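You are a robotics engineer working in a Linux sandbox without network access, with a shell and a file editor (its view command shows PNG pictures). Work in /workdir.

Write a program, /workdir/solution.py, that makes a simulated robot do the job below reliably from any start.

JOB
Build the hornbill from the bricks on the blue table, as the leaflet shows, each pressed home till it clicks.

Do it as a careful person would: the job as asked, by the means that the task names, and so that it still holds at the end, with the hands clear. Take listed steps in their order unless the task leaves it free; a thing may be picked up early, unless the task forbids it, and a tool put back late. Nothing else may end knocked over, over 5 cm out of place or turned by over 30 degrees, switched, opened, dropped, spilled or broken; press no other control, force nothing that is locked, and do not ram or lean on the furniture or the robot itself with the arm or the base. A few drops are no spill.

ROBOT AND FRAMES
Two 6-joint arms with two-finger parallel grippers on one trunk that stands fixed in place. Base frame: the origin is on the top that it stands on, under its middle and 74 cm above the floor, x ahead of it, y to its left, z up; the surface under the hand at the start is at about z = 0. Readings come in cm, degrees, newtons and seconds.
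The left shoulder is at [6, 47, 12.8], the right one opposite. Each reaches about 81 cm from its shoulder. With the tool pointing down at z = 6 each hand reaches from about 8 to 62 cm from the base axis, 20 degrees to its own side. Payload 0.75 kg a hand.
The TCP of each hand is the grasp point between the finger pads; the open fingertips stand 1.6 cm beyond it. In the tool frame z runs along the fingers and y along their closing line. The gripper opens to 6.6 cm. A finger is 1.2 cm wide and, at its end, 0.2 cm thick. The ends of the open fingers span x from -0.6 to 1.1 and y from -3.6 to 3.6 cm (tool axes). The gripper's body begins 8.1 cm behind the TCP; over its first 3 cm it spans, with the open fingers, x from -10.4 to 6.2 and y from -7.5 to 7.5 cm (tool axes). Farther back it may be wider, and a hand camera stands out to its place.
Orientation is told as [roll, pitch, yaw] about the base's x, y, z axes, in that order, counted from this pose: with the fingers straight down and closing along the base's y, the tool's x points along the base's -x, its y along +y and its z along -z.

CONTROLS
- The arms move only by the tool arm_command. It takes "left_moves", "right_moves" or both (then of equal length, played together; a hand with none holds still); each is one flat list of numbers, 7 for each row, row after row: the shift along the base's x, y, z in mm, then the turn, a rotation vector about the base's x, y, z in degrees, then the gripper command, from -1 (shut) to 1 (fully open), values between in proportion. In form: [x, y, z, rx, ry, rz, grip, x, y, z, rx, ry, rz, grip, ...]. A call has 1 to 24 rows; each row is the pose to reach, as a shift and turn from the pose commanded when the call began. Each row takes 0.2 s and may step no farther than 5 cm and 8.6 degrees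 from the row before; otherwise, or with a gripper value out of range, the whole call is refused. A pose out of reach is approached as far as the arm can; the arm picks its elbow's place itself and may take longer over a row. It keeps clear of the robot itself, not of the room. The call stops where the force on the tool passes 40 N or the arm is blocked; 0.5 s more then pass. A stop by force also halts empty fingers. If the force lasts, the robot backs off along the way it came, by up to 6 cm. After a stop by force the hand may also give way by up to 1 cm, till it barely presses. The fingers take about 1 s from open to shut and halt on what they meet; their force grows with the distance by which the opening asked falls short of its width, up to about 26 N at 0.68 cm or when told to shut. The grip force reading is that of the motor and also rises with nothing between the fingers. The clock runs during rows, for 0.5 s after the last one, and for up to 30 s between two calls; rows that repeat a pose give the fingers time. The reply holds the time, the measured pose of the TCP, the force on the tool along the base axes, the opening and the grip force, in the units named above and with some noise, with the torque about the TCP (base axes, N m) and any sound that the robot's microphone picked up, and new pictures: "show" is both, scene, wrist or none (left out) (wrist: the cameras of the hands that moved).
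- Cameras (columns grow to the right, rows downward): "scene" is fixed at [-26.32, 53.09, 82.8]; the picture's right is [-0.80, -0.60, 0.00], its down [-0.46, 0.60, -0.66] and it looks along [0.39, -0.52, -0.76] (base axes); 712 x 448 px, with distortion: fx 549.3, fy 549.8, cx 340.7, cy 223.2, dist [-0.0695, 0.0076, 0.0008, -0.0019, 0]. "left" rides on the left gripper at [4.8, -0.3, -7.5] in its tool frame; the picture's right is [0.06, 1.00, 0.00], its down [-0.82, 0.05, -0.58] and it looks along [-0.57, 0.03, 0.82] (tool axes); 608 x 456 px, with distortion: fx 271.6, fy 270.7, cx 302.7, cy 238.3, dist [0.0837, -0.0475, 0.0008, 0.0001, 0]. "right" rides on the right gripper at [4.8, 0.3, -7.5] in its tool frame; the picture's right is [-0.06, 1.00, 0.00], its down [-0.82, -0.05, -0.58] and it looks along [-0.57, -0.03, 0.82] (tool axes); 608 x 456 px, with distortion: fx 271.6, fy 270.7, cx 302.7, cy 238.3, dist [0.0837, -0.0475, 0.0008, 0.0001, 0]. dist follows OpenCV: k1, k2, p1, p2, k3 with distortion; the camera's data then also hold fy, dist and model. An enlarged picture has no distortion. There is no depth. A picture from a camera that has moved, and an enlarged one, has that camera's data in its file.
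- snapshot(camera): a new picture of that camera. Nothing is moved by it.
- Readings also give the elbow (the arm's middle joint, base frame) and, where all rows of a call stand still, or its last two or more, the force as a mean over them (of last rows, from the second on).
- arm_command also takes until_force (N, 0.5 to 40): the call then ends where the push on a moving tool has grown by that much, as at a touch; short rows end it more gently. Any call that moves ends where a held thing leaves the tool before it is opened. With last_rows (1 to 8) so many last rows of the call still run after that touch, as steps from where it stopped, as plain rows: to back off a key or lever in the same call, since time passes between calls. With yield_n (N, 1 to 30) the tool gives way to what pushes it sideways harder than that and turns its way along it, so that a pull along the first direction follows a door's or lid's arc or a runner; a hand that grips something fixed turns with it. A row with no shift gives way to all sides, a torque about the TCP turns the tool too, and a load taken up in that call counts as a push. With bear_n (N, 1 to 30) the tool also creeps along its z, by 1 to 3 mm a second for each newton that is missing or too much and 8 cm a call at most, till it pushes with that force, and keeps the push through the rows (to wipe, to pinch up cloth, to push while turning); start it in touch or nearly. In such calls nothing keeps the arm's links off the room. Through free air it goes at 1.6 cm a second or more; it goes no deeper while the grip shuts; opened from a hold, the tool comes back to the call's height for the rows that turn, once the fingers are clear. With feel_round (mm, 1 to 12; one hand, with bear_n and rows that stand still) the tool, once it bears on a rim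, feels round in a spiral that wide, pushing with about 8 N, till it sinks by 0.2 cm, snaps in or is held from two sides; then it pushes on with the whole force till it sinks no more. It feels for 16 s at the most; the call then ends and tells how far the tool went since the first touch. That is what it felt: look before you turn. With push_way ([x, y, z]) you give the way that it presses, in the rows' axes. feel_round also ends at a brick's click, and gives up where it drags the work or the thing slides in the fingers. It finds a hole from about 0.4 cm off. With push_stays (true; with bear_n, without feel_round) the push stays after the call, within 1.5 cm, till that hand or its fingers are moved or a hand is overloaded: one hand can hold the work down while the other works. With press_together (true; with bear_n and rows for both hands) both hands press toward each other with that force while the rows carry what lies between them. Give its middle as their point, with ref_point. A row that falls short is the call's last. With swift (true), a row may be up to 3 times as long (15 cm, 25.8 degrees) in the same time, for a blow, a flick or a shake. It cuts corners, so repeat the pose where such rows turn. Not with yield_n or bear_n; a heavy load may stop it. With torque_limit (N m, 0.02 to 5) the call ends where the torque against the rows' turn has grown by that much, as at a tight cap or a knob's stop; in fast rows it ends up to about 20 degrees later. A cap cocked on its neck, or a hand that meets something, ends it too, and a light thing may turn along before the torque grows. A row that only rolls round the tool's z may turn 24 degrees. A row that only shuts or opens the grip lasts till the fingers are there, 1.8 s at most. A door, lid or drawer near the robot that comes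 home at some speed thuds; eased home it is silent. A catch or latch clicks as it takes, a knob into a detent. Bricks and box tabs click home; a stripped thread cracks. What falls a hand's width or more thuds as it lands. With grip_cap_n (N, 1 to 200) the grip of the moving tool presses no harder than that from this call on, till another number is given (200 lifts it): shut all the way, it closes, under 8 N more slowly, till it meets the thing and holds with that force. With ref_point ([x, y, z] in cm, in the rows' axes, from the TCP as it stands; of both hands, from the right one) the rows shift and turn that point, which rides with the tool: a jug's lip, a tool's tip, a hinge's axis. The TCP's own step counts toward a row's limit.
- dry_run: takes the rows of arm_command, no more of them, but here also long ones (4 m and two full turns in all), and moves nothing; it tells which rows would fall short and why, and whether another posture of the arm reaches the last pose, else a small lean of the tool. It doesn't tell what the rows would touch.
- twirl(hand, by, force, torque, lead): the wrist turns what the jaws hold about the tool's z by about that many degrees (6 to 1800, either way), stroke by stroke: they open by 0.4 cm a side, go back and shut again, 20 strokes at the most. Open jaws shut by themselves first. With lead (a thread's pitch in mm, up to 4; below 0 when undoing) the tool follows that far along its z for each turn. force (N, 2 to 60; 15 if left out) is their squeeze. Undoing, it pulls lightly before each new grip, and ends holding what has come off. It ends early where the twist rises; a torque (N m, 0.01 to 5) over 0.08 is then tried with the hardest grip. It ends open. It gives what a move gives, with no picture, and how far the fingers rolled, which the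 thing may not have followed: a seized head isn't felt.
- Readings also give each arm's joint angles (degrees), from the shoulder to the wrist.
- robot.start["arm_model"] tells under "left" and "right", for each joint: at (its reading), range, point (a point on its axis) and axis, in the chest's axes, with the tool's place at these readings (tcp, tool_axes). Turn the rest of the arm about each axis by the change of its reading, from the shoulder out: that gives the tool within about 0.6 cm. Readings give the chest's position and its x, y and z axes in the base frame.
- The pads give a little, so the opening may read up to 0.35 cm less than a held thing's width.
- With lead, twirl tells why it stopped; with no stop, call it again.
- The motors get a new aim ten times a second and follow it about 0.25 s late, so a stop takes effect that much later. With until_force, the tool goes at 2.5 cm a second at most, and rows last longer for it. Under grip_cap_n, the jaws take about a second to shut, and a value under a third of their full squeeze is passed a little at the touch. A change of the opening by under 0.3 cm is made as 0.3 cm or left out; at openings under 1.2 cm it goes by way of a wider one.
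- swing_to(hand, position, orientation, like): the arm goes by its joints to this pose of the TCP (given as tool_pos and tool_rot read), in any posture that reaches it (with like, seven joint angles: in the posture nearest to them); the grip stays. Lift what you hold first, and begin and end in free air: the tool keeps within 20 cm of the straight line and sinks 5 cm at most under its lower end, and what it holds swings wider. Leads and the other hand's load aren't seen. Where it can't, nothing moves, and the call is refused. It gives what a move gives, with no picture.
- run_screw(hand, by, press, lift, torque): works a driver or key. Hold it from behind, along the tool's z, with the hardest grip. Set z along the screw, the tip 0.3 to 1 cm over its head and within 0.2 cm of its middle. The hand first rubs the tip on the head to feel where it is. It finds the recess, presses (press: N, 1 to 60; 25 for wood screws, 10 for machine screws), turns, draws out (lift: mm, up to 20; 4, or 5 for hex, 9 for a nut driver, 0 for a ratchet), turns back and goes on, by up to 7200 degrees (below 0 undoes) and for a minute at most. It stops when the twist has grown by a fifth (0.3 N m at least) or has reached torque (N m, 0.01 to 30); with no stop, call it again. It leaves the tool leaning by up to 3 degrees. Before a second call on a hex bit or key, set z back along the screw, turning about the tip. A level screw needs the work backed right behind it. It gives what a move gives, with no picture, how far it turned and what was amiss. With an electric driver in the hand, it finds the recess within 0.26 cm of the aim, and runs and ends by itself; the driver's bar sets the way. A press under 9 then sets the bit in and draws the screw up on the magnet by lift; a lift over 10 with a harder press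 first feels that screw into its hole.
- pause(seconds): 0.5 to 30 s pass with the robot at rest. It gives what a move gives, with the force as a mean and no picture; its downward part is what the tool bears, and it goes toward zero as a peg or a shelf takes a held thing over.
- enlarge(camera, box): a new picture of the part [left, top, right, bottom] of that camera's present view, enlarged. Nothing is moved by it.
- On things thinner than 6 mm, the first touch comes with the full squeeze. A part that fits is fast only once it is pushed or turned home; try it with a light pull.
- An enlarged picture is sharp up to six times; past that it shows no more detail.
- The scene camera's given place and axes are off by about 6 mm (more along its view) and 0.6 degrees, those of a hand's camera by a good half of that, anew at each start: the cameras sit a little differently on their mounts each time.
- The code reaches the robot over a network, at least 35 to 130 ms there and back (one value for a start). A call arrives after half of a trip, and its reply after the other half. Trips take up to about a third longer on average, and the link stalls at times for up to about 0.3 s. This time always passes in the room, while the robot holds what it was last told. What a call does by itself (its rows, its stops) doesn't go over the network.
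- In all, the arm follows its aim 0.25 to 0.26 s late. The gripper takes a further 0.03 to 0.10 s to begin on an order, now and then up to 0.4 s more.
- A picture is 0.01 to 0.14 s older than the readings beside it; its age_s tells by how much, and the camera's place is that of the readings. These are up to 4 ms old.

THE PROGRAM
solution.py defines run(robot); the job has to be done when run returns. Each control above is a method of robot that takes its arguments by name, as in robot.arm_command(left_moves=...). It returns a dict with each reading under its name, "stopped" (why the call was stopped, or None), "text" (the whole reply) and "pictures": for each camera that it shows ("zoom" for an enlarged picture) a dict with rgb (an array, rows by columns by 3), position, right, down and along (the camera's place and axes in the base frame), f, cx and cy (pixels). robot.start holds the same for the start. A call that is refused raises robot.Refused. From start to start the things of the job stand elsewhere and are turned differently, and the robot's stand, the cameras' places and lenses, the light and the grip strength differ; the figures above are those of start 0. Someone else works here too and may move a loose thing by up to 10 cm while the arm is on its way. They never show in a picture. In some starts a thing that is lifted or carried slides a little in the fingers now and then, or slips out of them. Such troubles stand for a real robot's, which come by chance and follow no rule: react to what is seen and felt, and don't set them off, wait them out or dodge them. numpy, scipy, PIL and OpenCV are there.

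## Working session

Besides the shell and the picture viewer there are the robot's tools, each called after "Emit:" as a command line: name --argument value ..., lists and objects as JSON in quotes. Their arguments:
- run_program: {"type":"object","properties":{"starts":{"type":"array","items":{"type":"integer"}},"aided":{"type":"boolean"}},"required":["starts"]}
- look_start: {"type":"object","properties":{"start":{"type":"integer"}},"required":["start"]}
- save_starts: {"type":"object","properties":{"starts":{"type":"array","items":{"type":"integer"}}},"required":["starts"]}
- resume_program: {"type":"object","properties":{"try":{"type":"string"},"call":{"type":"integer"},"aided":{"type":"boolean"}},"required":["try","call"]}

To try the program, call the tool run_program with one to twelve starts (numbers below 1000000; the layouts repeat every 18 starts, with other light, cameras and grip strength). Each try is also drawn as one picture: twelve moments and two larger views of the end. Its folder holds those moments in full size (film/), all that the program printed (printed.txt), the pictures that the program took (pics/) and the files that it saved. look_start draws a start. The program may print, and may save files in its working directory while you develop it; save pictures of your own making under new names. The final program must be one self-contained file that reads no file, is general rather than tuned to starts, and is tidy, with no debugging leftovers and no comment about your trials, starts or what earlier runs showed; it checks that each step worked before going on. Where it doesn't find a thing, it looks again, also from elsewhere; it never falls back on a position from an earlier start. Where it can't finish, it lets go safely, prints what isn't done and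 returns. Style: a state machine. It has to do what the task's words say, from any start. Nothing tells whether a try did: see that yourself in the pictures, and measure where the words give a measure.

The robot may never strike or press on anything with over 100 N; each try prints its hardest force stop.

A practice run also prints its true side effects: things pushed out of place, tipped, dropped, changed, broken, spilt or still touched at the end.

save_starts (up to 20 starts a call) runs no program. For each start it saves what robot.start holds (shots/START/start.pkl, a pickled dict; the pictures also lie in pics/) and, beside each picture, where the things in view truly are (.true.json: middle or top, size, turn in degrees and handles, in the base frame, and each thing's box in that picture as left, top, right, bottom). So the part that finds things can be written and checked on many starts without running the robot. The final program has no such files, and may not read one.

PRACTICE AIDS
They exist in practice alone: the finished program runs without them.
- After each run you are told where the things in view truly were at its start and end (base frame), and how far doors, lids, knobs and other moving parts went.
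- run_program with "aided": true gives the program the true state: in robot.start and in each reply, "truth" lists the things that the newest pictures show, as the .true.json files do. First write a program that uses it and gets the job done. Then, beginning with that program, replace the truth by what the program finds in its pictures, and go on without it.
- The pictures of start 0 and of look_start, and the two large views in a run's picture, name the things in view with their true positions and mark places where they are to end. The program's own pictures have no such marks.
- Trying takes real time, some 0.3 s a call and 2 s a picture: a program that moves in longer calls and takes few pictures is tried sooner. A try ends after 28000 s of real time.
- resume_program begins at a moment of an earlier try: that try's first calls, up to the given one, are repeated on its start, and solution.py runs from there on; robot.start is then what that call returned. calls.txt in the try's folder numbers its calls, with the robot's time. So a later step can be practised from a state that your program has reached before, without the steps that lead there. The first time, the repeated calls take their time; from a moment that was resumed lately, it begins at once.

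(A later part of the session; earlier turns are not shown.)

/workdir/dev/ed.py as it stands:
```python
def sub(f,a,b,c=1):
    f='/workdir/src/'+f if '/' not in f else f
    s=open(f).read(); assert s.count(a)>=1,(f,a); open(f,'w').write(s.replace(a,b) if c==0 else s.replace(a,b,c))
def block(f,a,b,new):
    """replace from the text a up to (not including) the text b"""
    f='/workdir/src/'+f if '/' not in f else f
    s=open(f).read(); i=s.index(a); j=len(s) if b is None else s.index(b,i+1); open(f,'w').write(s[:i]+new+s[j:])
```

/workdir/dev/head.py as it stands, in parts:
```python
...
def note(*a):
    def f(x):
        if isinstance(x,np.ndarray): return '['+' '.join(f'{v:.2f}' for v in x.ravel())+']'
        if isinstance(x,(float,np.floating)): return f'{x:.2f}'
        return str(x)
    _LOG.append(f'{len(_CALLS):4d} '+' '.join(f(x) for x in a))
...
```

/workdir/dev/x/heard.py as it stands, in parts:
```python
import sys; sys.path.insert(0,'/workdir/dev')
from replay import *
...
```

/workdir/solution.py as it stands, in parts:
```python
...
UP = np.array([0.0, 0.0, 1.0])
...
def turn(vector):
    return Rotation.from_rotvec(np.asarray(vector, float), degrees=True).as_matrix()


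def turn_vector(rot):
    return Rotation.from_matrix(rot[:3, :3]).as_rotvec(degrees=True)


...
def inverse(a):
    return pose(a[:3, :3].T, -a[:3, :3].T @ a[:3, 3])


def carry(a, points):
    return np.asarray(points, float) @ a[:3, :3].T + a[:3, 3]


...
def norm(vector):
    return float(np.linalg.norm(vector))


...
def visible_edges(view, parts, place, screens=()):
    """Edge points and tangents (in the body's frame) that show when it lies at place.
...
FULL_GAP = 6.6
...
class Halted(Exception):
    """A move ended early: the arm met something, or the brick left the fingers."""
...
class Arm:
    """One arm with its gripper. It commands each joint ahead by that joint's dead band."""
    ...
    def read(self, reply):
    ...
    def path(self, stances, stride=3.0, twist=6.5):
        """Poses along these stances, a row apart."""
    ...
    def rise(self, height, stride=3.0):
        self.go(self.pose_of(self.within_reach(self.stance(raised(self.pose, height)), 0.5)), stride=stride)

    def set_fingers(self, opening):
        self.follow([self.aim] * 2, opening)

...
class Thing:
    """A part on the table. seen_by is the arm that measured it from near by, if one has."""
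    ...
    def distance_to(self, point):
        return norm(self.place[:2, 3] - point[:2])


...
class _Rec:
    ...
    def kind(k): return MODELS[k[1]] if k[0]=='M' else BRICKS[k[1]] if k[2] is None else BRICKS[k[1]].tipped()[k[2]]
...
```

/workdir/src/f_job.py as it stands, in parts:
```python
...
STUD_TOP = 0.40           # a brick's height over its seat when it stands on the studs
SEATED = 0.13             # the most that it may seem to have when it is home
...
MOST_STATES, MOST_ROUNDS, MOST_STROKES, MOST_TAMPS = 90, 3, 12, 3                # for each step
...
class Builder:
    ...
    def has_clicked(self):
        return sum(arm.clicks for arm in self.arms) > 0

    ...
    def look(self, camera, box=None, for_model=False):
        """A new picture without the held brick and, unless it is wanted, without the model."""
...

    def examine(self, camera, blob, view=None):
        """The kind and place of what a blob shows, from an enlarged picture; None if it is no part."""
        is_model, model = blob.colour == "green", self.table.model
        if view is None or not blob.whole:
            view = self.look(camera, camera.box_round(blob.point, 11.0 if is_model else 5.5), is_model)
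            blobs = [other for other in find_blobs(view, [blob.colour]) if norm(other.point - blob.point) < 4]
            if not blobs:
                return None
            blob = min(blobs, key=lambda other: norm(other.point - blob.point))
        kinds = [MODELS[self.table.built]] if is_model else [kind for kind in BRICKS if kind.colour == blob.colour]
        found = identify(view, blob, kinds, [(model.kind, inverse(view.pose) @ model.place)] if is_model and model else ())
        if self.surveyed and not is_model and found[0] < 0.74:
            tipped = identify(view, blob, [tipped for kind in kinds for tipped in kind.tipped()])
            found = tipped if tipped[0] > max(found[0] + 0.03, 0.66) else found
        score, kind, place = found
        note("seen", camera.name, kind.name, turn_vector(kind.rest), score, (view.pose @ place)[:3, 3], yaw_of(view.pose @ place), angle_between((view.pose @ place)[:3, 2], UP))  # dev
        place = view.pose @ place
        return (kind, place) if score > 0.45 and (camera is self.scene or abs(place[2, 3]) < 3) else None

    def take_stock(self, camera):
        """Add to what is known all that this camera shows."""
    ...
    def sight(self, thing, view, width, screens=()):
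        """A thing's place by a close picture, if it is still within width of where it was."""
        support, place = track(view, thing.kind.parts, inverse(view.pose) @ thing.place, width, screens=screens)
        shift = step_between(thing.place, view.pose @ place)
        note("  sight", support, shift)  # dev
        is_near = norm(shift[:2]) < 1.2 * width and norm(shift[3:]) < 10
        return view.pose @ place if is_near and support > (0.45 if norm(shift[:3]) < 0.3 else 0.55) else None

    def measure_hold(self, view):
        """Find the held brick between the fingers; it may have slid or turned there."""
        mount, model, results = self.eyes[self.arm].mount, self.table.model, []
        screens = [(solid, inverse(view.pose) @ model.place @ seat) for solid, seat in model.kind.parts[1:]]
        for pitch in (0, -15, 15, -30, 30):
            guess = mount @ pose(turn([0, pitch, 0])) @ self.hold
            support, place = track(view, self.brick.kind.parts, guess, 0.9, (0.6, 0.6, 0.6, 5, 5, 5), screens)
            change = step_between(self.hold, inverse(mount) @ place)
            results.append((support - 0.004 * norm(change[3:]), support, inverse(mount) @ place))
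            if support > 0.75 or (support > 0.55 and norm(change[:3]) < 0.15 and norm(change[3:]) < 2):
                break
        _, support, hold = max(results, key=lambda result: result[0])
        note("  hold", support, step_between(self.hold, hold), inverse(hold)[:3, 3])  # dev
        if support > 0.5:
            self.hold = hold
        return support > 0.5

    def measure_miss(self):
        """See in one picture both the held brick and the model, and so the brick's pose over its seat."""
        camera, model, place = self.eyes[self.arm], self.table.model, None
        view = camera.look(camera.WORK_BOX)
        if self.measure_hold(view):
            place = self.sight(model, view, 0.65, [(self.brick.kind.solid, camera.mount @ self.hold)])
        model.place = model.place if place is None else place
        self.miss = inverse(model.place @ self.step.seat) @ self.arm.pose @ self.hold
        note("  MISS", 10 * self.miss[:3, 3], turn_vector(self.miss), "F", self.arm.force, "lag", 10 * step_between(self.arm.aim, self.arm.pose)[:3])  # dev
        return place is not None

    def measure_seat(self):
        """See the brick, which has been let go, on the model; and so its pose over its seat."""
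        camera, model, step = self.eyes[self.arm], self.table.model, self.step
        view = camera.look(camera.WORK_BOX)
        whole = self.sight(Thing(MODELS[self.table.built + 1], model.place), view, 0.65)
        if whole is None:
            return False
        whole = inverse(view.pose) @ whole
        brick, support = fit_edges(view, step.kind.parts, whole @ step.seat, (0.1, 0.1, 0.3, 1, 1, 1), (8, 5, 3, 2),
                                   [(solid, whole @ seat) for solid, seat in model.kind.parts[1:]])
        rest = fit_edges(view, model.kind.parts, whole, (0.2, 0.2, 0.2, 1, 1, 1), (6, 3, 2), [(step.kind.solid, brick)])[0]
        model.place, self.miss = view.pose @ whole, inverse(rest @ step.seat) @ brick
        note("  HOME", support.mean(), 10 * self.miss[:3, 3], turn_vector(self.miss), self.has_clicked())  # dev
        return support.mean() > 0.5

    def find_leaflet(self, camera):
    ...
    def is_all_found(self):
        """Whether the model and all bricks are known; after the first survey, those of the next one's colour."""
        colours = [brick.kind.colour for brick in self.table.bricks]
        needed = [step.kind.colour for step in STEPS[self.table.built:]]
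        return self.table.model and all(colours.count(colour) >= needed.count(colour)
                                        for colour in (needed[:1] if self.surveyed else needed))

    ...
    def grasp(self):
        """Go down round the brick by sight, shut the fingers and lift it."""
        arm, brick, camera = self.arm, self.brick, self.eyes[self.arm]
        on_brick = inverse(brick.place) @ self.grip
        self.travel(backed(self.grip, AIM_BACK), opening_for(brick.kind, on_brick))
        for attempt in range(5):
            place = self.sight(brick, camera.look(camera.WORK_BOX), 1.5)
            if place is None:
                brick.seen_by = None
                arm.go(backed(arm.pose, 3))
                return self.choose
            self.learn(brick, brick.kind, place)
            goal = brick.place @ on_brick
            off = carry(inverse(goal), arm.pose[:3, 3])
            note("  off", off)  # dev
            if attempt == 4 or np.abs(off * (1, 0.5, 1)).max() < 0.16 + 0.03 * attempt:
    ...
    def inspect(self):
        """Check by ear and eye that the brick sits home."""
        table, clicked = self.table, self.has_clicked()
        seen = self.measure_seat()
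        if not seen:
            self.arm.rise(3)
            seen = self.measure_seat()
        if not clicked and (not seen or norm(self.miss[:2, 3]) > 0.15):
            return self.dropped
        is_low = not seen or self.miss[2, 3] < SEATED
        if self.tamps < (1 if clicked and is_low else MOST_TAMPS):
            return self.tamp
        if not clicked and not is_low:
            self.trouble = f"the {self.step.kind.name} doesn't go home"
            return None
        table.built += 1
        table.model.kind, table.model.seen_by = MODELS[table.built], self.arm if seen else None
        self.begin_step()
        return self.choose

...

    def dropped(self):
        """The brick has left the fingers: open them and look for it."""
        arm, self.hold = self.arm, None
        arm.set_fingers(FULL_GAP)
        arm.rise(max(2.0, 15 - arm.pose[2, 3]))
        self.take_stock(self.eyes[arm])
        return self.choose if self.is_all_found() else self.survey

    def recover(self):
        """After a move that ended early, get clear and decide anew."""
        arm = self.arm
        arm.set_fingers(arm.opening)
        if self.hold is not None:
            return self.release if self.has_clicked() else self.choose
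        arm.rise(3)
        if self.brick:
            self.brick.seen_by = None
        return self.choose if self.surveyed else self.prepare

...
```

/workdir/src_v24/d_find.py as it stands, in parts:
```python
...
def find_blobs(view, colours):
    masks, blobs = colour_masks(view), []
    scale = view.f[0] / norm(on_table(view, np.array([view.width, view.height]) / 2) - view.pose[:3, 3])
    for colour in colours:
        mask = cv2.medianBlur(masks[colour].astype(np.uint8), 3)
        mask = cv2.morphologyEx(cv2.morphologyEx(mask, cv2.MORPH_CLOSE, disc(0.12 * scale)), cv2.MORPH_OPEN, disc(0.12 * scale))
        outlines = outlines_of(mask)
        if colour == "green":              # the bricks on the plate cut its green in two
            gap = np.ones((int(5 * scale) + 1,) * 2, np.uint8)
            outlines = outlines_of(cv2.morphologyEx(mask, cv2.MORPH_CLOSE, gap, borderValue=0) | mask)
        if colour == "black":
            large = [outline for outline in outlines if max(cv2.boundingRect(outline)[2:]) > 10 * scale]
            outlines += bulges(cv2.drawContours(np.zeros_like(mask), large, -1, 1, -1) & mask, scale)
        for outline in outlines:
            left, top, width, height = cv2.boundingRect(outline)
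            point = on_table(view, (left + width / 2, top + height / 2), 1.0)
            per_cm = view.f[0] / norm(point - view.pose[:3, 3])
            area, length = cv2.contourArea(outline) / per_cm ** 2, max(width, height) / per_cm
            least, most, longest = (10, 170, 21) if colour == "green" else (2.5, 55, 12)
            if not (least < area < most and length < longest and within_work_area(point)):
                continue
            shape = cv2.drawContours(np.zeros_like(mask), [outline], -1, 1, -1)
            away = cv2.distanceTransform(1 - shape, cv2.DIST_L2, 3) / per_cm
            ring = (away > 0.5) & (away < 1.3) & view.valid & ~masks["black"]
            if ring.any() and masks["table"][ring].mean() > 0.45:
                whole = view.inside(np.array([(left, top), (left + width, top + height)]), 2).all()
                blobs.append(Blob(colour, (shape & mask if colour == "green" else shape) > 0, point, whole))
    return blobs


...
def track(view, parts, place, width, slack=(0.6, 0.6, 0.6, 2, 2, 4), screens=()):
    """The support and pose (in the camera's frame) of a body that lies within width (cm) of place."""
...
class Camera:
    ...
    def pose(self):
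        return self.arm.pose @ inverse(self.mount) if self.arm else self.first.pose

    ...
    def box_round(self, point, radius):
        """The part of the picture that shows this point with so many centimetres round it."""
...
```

```bash
cd /workdir && cat > /tmp/e5.py <<'E'
import sys; sys.path.insert(0,'/workdir/dev')
from ed import *
sub('f_job.py','''        model.place, self.miss = view.pose @ whole, inverse(rest @ step.seat) @ brick
        note("  HOME", support.mean(), 10 * self.miss[:3, 3], turn_vector(self.miss), self.has_clicked())  # dev
        return support.mean() > 0.5
''','''        if support.mean() > 0.5:
            model.place, self.miss = view.pose @ whole, inverse(rest @ step.seat) @ brick
        note("  HOME", support.mean(), 10 * self.miss[:3, 3], turn_vector(self.miss), self.has_clicked())  # dev
        return support.mean() > 0.5

    def search_seat(self):
        """Look whether the brick has fallen onto the model near its seat, and how it lies there."""
        camera, model, step = self.eyes[self.arm], self.table.model, self.step
        view = camera.look(camera.box_round(carry(model.place @ step.seat, step.kind.middle), 6.0))
        place, results = self.sight(model, view, 1.0), []
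        model.place = model.place if place is None else place
        screens, seat = self.screens(view), inverse(view.pose) @ model.place @ step.seat
        for pitch, yaw in product((0, -14, 14), (0, -20, 20)):
            guess = seat @ pose(turn([0, pitch, yaw]), STUD_TOP * UP)
            support, place = track(view, step.kind.parts, guess, 1.8, (1, 1, 0.5, 8, 8, 12), screens)
            free, whole = (len(visible_edges(view, step.kind.parts, place, each)[0]) for each in (screens, ()))
            results.append((support * min(1, 1.2 * free / max(whole, 1)), view.pose @ place))
        score, place = max(results, key=lambda result: result[0])
        note("  ON SEAT", score, 10 * (inverse(model.place @ step.seat) @ place)[:3, 3], turn_vector(inverse(model.place @ step.seat) @ place))  # dev
        if score > 0.58:
            self.table.bricks.append(Thing(step.kind, place, self.arm))
''')
sub('f_job.py','''    def examine(self''','''    def screens(self, view):
        """The model's bricks, as they stand before a camera."""
        model = self.table.model
        return [(solid, inverse(view.pose) @ model.place @ seat) for solid, seat in model.kind.parts[1:]]

    def examine(self''')
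sub('f_job.py','''        mount, model, results = self.eyes[self.arm].mount, self.table.model, []
        screens = [(solid, inverse(view.pose) @ model.place @ seat) for solid, seat in model.kind.parts[1:]]
''','''        mount, screens, results = self.eyes[self.arm].mount, self.screens(view), []
''')
sub('f_job.py','''            place = self.sight(brick, camera.look(camera.WORK_BOX), 1.5)
''','''            view = camera.look(camera.WORK_BOX)
            place = self.sight(brick, view, 1.5, self.screens(view))
''')
block('f_job.py','        if not clicked and (not seen or norm','        table.built += 1','''        if seen and not clicked and norm(self.miss[:2, 3]) > 0.15:
            return self.dropped
        is_low = not seen or self.miss[2, 3] < SEATED
        if self.tamps < (1 if clicked and is_low else MOST_TAMPS):
            return self.tamp
        if not clicked and not (seen and is_low):
            self.tamps = 0
            return self.dropped
''')
block('f_job.py','    def dropped','    def recover','''    def dropped(self):
        """The brick has left the fingers: open them and look for it."""
        arm, self.hold = self.arm, None
        arm.set_fingers(FULL_GAP)
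        seat = (self.table.model.place @ self.step.seat)[:3, 3]
        if norm((seat - arm.pose[:3, 3])[:2]) < 4:
            arm.rise(max(0.5, seat[2] + 6 - arm.pose[2, 3]))
            self.search_seat()
        if not self.is_all_found():
            arm.rise(max(2.0, 15 - arm.pose[2, 3]))
            self.take_stock(self.eyes[arm])
        return self.choose if self.is_all_found() else self.survey

''')
sub('d_find.py','''masks["table"][ring].mean() > 0.45''','''(masks["table"] | masks["green"])[ring].mean() > 0.45''')
E
python /tmp/e5.py; cat > dev/fake.py <<'E'

# fake slips
_B=[]; _init=Builder.__init__
def _i(s,r):
    _init(s,r); _B.append(s); s._rng=np.random.default_rng(int(abs(r.start['left_tool_pos'][0]*1000+r.start['right_tool_rot'][0]*100+r.start['right_wrist_force'][1]*7777))+SEED); s._done=set(); s._in=False
    s._k0=int(s._rng.integers(0,K0))
Builder.__init__=_i
_fit=Builder.fit_on
def fit_on(s):
    s._in=True; s._mode=s._rng.random()<0.5
    try: return _fit(s)
    finally: s._in=False
Builder.fit_on=fit_on
_follow=Arm.follow
def _f(a,poses,opening=None,pushes=None):
    b=_B[0] if _B else None
    if b and b._in and b.table.built>=b._k0 and b.table.built not in b._done:
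        seat=b.table.model.place@b.step.seat
        ok=[k for k,p in enumerate(poses) if b.table.model.distance_to(p[:,3])<7.5 and (inverse(seat)@p@b.hold)[2,3]>2.0]
        travel=norm(poses[0][:3,3]-poses[-1][:3,3])>5
        if ok and (b._mode or not travel):
            k=int(b._rng.choice(ok)); b._done.add(b.table.built)
            _follow(a,poses[:k+1]); rel=inverse(seat)@a.pose@b.hold
            _follow(a,[a.aim]*2,3.8); _follow(a,[a.aim]*2,0)
            note('FAKE',b.table.built,rel[:3,3],turn_vector(rel))
            _follow(a,poses[k:k+2])
            raise Halted('fake slip: the held thing left the tool')
    return _follow(a,poses,opening,pushes)
Arm.follow=_f
MOST_ROUNDS=1
E
cat > build.sh <<'E'
#!/bin/bash
# ./build.sh [final | fake SEED K0]
cd /workdir
if [ "$1" = final ]; then cat src/*.py | grep -v '# dev$' > solution.py; else cat src/*.py dev/head.py > solution.py; fi
if [ "$1" = fake ]; then echo "SEED,K0=$2,$3" >> solution.py; cat dev/fake.py >> solution.py; fi
python -c "import ast;ast.parse(open('solution.py').read())"; wc -l solution.py
E
./build.sh fake 0 7
```

```text
1892 solution.py
```

Emit:
run_program --starts '[1,2,4,6,7,8,11,14]'

```text
start 1: the program ran to its end; ended at 954 s after 702 calls; force stops 0; side effects: none; picture: runs/029_start1/film.png
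truly, at the start (base frame, cm): green base plate middle [13.9, 6.8, 0.5], turned 102.0 degrees; brown two-by-four brick middle [22.2, 23.3, 1.2], turned -127.0 degrees; white two-by-two sloped brick middle [11.4, -31.8, 1.2], turned -163.0 degrees; white two-by-three brick middle [9.4, 18.9, 1.2], turned 134.0 degrees; black two-by-two sloped brick middle [33.9, -1.9, 1.2], turned -149.0 degrees; black two-by-two brick middle [16.8, -26.3, 1.2], turned 176.0 degrees; black two-by-two brick middle [18.1, -12.5, 1.2], turned -133.0 degrees; yellow two-by-three sloped brick middle [14.1, 31.4, 1.2], turned -25.0 degrees; red two-by-two sloped brick middle [6.7, -11.5, 1.2], turned 49.0 degrees
truly, at the end (base frame, cm): green base plate middle [12.6, 6.3, 0.5], turned 99.0 degrees; brown two-by-four brick middle [12.6, 6.3, 1.8], turned 99.0 degrees; white two-by-two sloped brick middle [13.4, 1.5, 1.8], turned -81.0 degrees; white two-by-three brick middle [12.5, 7.1, 3.7], turned -81.0 degrees; black two-by-two sloped brick middle [12.9, 4.7, 5.7], turned -80.0 degrees; black two-by-two brick middle [12.6, 6.3, 7.6], turned -81.0 degrees; black two-by-two sloped brick middle [13.1, 3.1, 3.7], turned -81.0 degrees; black two-by-two brick middle [12.3, 7.8, 5.7], turned -81.0 degrees; yellow two-by-three sloped brick middle [11.9, 10.2, 7.6], turned 99.0 degrees; red two-by-two sloped brick middle [12.3, 7.9, 9.5], turned -81.0 degrees
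The hornbill is built.
real 1150 cpu 74 strokes 46 halts 3

start 2: the program ran to its end; ended at 765 s after 569 calls; force stops 0; side effects: none; picture: runs/029_start2/film.png
truly, at the start (base frame, cm): green base plate middle [16.0, 3.5, 0.5], turned -17.0 degrees; brown two-by-four brick middle [36.9, -30.4, 1.2], turned 65.0 degrees; white two-by-two sloped brick middle [28.5, 4.2, 1.2], turned 105.0 degrees; white two-by-three brick middle [4.4, -11.1, 1.2], turned 144.0 degrees; black two-by-two sloped brick middle [27.3, 18.8, 1.2], turned 77.0 degrees; black two-by-two brick middle [33.1, 13.9, 1.2], turned -66.0 degrees; black two-by-two sloped brick middle [27.4, -4.6, 1.2], turned 38.0 degrees; black two-by-two brick middle [34.5, -10.5, 1.2], turned -108.0 degrees; yellow two-by-three sloped brick middle [18.7, -21.2, 1.2], turned 89.0 degrees; red two-by-two sloped brick middle [9.3, 19.7, 1.2], turned 140.0 degrees; leaflet middle [53.6, -14.6, 13.3], turned -91.0 degrees
truly, at the end (base frame, cm): green base plate middle [15.0, 2.6, 0.5], turned -16.0 degrees; brown two-by-four brick middle [15.0, 2.6, 1.8], turned -16.0 degrees; white two-by-two sloped brick middle [19.6, 1.3, 1.8], turned -16.0 degrees; black two-by-two sloped brick middle [16.5, 2.2, 5.7], turned -16.0 degrees; black two-by-two brick middle [2.1, 6.8, 1.6], turned 75.0 degrees; black two-by-two sloped brick middle [18.1, 1.7, 3.7], turned -16.0 degrees; black two-by-two brick middle [13.5, 3.1, 5.7], turned -16.0 degrees; yellow two-by-three sloped brick middle [18.7, -21.2, 1.2], turned 89.0 degrees; red two-by-two sloped brick middle [9.3, 19.7, 1.2], turned 140.0 degrees
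Not done: the black 2x2 brick wasn't found. Still to go on: black 2x2 brick, yellow 2x3 slope, red 2x2 slope
real 1102 cpu 201 strokes 33 halts 1

start 4: the program ran to its end; ended at 1452 s after 1174 calls; force stops 10, the hardest at 50 N; side effects: none; picture: runs/029_start4/film.png
truly, at the start (base frame, cm): green base plate middle [22.9, -11.5, 0.5], turned -110.0 degrees; brown two-by-four brick middle [33.6, -15.6, 1.2], turned 72.0 degrees; white two-by-two sloped brick middle [29.8, 1.0, 1.2], turned -139.0 degrees; white two-by-three brick middle [27.7, -40.0, 1.2], turned 31.0 degrees; black two-by-two sloped brick middle [19.0, 11.2, 1.2], turned 5.0 degrees; black two-by-two brick middle [22.1, 2.0, 1.2], turned 145.0 degrees; black two-by-two sloped brick middle [30.4, 12.0, 1.2], turned -51.0 degrees; black two-by-two brick middle [21.6, -33.0, 1.2], turned -25.0 degrees; yellow two-by-three sloped brick middle [5.1, -11.1, 1.2], turned 15.0 degrees; red two-by-two sloped brick middle [8.0, 26.3, 1.2], turned 12.0 degrees; leaflet middle [50.2, -4.7, 13.3], turned -90.0 degrees
truly, at the end (base frame, cm): green base plate middle [30.4, -7.1, 0.5], turned -95.0 degrees; brown two-by-four brick middle [30.3, -7.1, 1.8], turned 85.0 degrees; white two-by-two sloped brick middle [30.0, -11.9, 1.8], turned -95.0 degrees; white two-by-three brick middle [30.4, -6.3, 3.7], turned 85.0 degrees; black two-by-two sloped brick middle [30.2, -8.7, 5.7], turned -95.0 degrees; black two-by-two brick middle [30.3, -7.1, 7.6], turned -5.0 degrees; black two-by-two sloped brick middle [30.1, -10.3, 3.7], turned -95.0 degrees; black two-by-two brick middle [30.5, -5.5, 5.7], turned -5.0 degrees; yellow two-by-three sloped brick middle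 [30.7, -3.1, 7.6], turned 85.0 degrees; red two-by-two sloped brick middle [48.5, -37.3, 1.2], turned 141.0 degrees
Not done: the red 2x2 slope took too many tries. Still to go on: red 2x2 slope
real 1962 cpu 180 strokes 42 halts 21

start 6: the program ran to its end; ended at 1011 s after 838 calls; force stops 1, the hardest at 43 N; side effects: none; picture: runs/029_start6/film.png
truly, at the start (base frame, cm): green base plate middle [29.8, -4.7, 0.5], turned -10.0 degrees; brown two-by-four brick middle [22.2, -36.5, 1.2], turned 127.0 degrees; white two-by-two sloped brick middle [34.4, -16.2, 1.2], turned 95.0 degrees; white two-by-three brick middle [26.3, -21.0, 1.2], turned -166.0 degrees; black two-by-two sloped brick middle [27.8, 26.4, 1.2], turned 126.0 degrees; black two-by-two brick middle [24.4, 7.9, 1.2], turned -43.0 degrees; black two-by-two sloped brick middle [15.6, -6.8, 1.2], turned 20.0 degrees; black two-by-two brick middle [17.9, 2.3, 1.2], turned 107.0 degrees; yellow two-by-three sloped brick middle [13.7, -26.9, 1.2], turned -11.0 degrees; red two-by-two sloped brick middle [8.6, -10.8, 1.2], turned -117.0 degrees; leaflet middle [53.6, -11.5, 13.3], turned -99.0 degrees
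truly, at the end (base frame, cm): green base plate middle [29.9, -5.6, 0.5], turned -9.0 degrees; brown two-by-four brick middle [29.9, -5.6, 1.8], turned 171.0 degrees; white two-by-two sloped brick middle [34.6, -6.3, 1.8], turned -9.0 degrees; white two-by-three brick middle [29.1, -5.5, 3.7], turned -8.0 degrees; black two-by-two sloped brick middle [15.2, -6.4, 1.2], turned 79.0 degrees; black two-by-two brick middle [24.4, 7.9, 1.2], turned -43.0 degrees; black two-by-two sloped brick middle [17.3, -10.4, 0.6], turned -42.0 degrees; black two-by-two brick middle [17.9, 2.3, 1.2], turned 107.0 degrees; yellow two-by-three sloped brick middle [13.7, -26.9, 1.2], turned -11.0 degrees; red two-by-two sloped brick middle [8.6, -10.8, 1.2], turned -117.0 degrees
Not done: the black 2x2 slope took too many tries. Still to go on: black 2x2 slope, black 2x2 brick, black 2x2 slope, black 2x2 brick, yellow 2x3 slope, red 2x2 slope
real 1353 cpu 258 strokes 13 halts 5

start 7: the program ran to its end; ended at 1625 s after 1276 calls; force stops 0; side effects: none; picture: runs/029_start7/film.png
truly, at the start (base frame, cm): green base plate middle [17.3, -11.1, 0.5], turned -125.0 degrees; brown two-by-four brick middle [34.5, -17.2, 1.2], turned -148.0 degrees; white two-by-two sloped brick middle [39.4, 5.8, 1.2], turned 105.0 degrees; white two-by-three brick middle [29.3, -5.6, 1.2], turned 16.0 degrees; black two-by-two sloped brick middle [35.4, 29.0, 1.2], turned -127.0 degrees; black two-by-two brick middle [35.7, 11.3, 1.2], turned 169.0 degrees; black two-by-two sloped brick middle [17.9, 2.7, 1.2], turned 85.0 degrees; black two-by-two brick middle [34.7, -26.0, 1.2], turned 156.0 degrees; yellow two-by-three sloped brick middle [3.1, -19.7, 1.2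], turned 138.0 degrees; red two-by-two sloped brick middle [32.8, 16.8, 1.2], turned 159.0 degrees; leaflet middle [61.9, 5.3, 13.3], turned -88.0 degrees
truly, at the end (base frame, cm): green base plate middle [16.9, -12.8, 0.5], turned -126.0 degrees; brown two-by-four brick middle [16.9, -12.8, 1.8], turned -125.0 degrees; white two-by-two sloped brick middle [14.2, -16.7, 1.8], turned -125.0 degrees; white two-by-three brick middle [17.4, -12.1, 3.7], turned 55.0 degrees; black two-by-two sloped brick middle [15.1, -15.4, 3.7], turned -125.0 degrees; black two-by-two brick middle [17.0, -13.8, 7.9], turned 68.0 degrees; black two-by-two sloped brick middle [15.1, -15.4, 5.7], turned -125.0 degrees; black two-by-two brick middle [17.9, -11.5, 5.7], turned 55.0 degrees; yellow two-by-three sloped brick middle [3.1, -19.7, 1.2], turned 138.0 degrees; red two-by-two sloped brick middle [32.8, 16.8, 1.2], turned 159.0 degrees
Not done: the black 2x2 brick wasn't found. Still to go on: black 2x2 brick, yellow 2x3 slope, red 2x2 slope
real 2307 cpu 470 strokes 38 halts 6

start 8: the program ran to its end; ended at 1074 s after 874 calls; force stops 0; side effects: none; picture: runs/029_start8/film.png
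truly, at the start (base frame, cm): green base plate middle [26.1, 9.5, 0.5], turned -88.0 degrees; brown two-by-four brick middle [24.6, -31.7, 1.2], turned -32.0 degrees; white two-by-two sloped brick middle [21.9, 26.1, 1.2], turned -47.0 degrees; white two-by-three brick middle [12.4, -0.4, 1.2], turned -135.0 degrees; black two-by-two sloped brick middle [21.0, -9.9, 1.2], turned 126.0 degrees; black two-by-two brick middle [33.2, 19.6, 1.2], turned 144.0 degrees; black two-by-two sloped brick middle [35.2, 31.8, 1.2], turned -102.0 degrees; black two-by-two brick middle [36.7, -32.9, 1.2], turned 104.0 degrees; yellow two-by-three sloped brick middle [26.4, -23.0, 1.2], turned -98.0 degrees; red two-by-two sloped brick middle [14.2, 14.3, 1.2], turned 3.0 degrees; leaflet middle [58.9, 2.0, 13.3], turned -78.0 degrees
truly, at the end (base frame, cm): green base plate middle [23.8, 14.9, 0.5], turned -93.0 degrees; brown two-by-four brick middle [23.8, 14.9, 1.8], turned -93.0 degrees; white two-by-two sloped brick middle [23.6, 10.1, 1.8], turned -93.0 degrees; white two-by-three brick middle [23.9, 15.7, 3.7], turned -93.0 degrees; black two-by-two sloped brick middle [23.8, 13.3, 5.7], turned -93.0 degrees; black two-by-two brick middle [23.9, 16.5, 5.7], turned 177.0 degrees; black two-by-two sloped brick middle [23.7, 11.7, 3.7], turned -93.0 degrees; black two-by-two brick middle [23.9, 14.9, 7.6], turned -93.0 degrees; yellow two-by-three sloped brick middle [24.0, 18.9, 7.6], turned 87.0 degrees; red two-by-two sloped brick middle [23.9, 16.5, 9.5], turned -93.0 degrees
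The hornbill is built.
real 1337 cpu 109 strokes 52 halts 8

start 11: the program ran to its end; ended at 947 s after 741 calls; force stops 0; side effects: none; picture: runs/029_start11/film.png
truly, at the start (base frame, cm): green base plate middle [27.4, 9.2, 0.5], turned 6.0 degrees; brown two-by-four brick middle [18.4, -21.5, 1.2], turned -105.0 degrees; white two-by-two sloped brick middle [30.6, 22.3, 1.2], turned 41.0 degrees; white two-by-three brick middle [45.7, -25.6, 1.2], turned -27.0 degrees; black two-by-two sloped brick middle [30.3, 45.2, 1.2], turned -80.0 degrees; black two-by-two brick middle [5.6, 12.9, 1.2], turned -15.0 degrees; black two-by-two sloped brick middle [30.4, -0.8, 1.2], turned -6.0 degrees; black two-by-two brick middle [18.5, -13.5, 1.2], turned -151.0 degrees; yellow two-by-three sloped brick middle [33.8, -19.4, 1.2], turned -56.0 degrees; red two-by-two sloped brick middle [17.2, 31.3, 1.2], turned -45.0 degrees; leaflet middle [53.9, 0.4, 13.3], turned -86.0 degrees
truly, at the end (base frame, cm): green base plate middle [27.3, 9.5, 0.5], turned 5.0 degrees; brown two-by-four brick middle [27.3, 9.5, 1.8], turned -175.0 degrees; white two-by-two sloped brick middle [20.2, 8.7, 1.7], turned -168.0 degrees; white two-by-three brick middle [45.7, -25.6, 1.2], turned -27.0 degrees; black two-by-two sloped brick middle [30.3, 45.2, 1.2], turned -80.0 degrees; black two-by-two brick middle [5.6, 12.9, 1.2], turned -15.0 degrees; black two-by-two sloped brick middle [30.4, -0.8, 1.2], turned -6.0 degrees; black two-by-two brick middle [18.5, -13.5, 1.2], turned -151.0 degrees; yellow two-by-three sloped brick middle [33.8, -19.4, 1.2], turned -56.0 degrees; red two-by-two sloped brick middle [17.2, 31.3, 1.2], turned -45.0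 degrees
Not done: the white 2x2 slope took too many tries. Still to go on: white 2x2 slope, white 2x3 brick, black 2x2 slope, black 2x2 brick, black 2x2 slope, black 2x2 brick, yellow 2x3 slope, red 2x2 slope
real 1463 cpu 406 strokes 5 halts 1

start 14: the program ran to its end; ended at 1641 s after 1112 calls; force stops 3, the hardest at 43 N; side effects: none; picture: runs/029_start14/film.png
truly, at the start (base frame, cm): green base plate middle [38.3, 12.4, 0.5], turned -166.0 degrees; brown two-by-four brick middle [10.3, -23.8, 1.2], turned 89.0 degrees; white two-by-two sloped brick middle [24.1, -7.7, 1.2], turned -70.0 degrees; white two-by-three brick middle [27.7, -28.2, 1.2], turned -25.0 degrees; black two-by-two sloped brick middle [31.7, 43.8, 1.2], turned 113.0 degrees; black two-by-two brick middle [40.3, 23.8, 1.2], turned -99.0 degrees; black two-by-two sloped brick middle [15.7, 21.0, 1.2], turned -43.0 degrees; black two-by-two brick middle [16.7, -7.7, 1.2], turned 163.0 degrees; yellow two-by-three sloped brick middle [27.7, -20.1, 1.2], turned -47.0 degrees; red two-by-two sloped brick middle [16.1, 14.0, 1.2], turned 112.0 degrees; leaflet middle [60.0, 6.3, 13.3], turned -95.0 degrees
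truly, at the end (base frame, cm): green base plate middle [35.0, 14.6, 0.5], turned -166.0 degrees; brown two-by-four brick middle [35.0, 14.6, 1.8], turned 14.0 degrees; white two-by-two sloped brick middle [30.3, 13.5, 1.8], turned -166.0 degrees; white two-by-three brick middle [35.8, 14.8, 3.7], turned -167.0 degrees; black two-by-two sloped brick middle [31.9, 13.8, 3.7], turned -166.0 degrees; black two-by-two brick middle [36.5, 15.0, 5.7], turned -166.0 degrees; black two-by-two sloped brick middle [33.4, 14.2, 5.7], turned -166.0 degrees; black two-by-two brick middle [35.0, 14.6, 7.6], turned 104.0 degrees; yellow two-by-three sloped brick middle [41.5, 17.7, 1.2], turned -161.0 degrees; red two-by-two sloped brick middle [39.4, 37.6, 1.2], turned -146.0 degrees
Not done: the red 2x2 slope took too many tries. Still to go on: red 2x2 slope
real 2069 cpu 349 strokes 50 halts 5
```

```bash
cd /workdir && ls && wc -l src/*.py && cat build.sh
```

```text
build.sh
dev
pics
runs
shots
solution.py
src
src_v19
src_v22
src_v23
src_v24
start0
v
  146 src/a_geom.py
  154 src/b_fit.py
  216 src/c_arm.py
  370 src/d_find.py
  285 src/e_plan.py
  662 src/f_job.py
 1833 total
#!/bin/bash
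# ./build.sh [final | fake SEED K0]
cd /workdir
if [ "$1" = final ]; then cat src/*.py | grep -v '# dev$' > solution.py; else cat src/*.py dev/head.py > solution.py; fi
if [ "$1" = fake ]; then echo "SEED,K0=$2,$3" >> solution.py; cat dev/fake.py >> solution.py; fi
python -c "import ast;ast.parse(open('solution.py').read())"; wc -l solution.py
```

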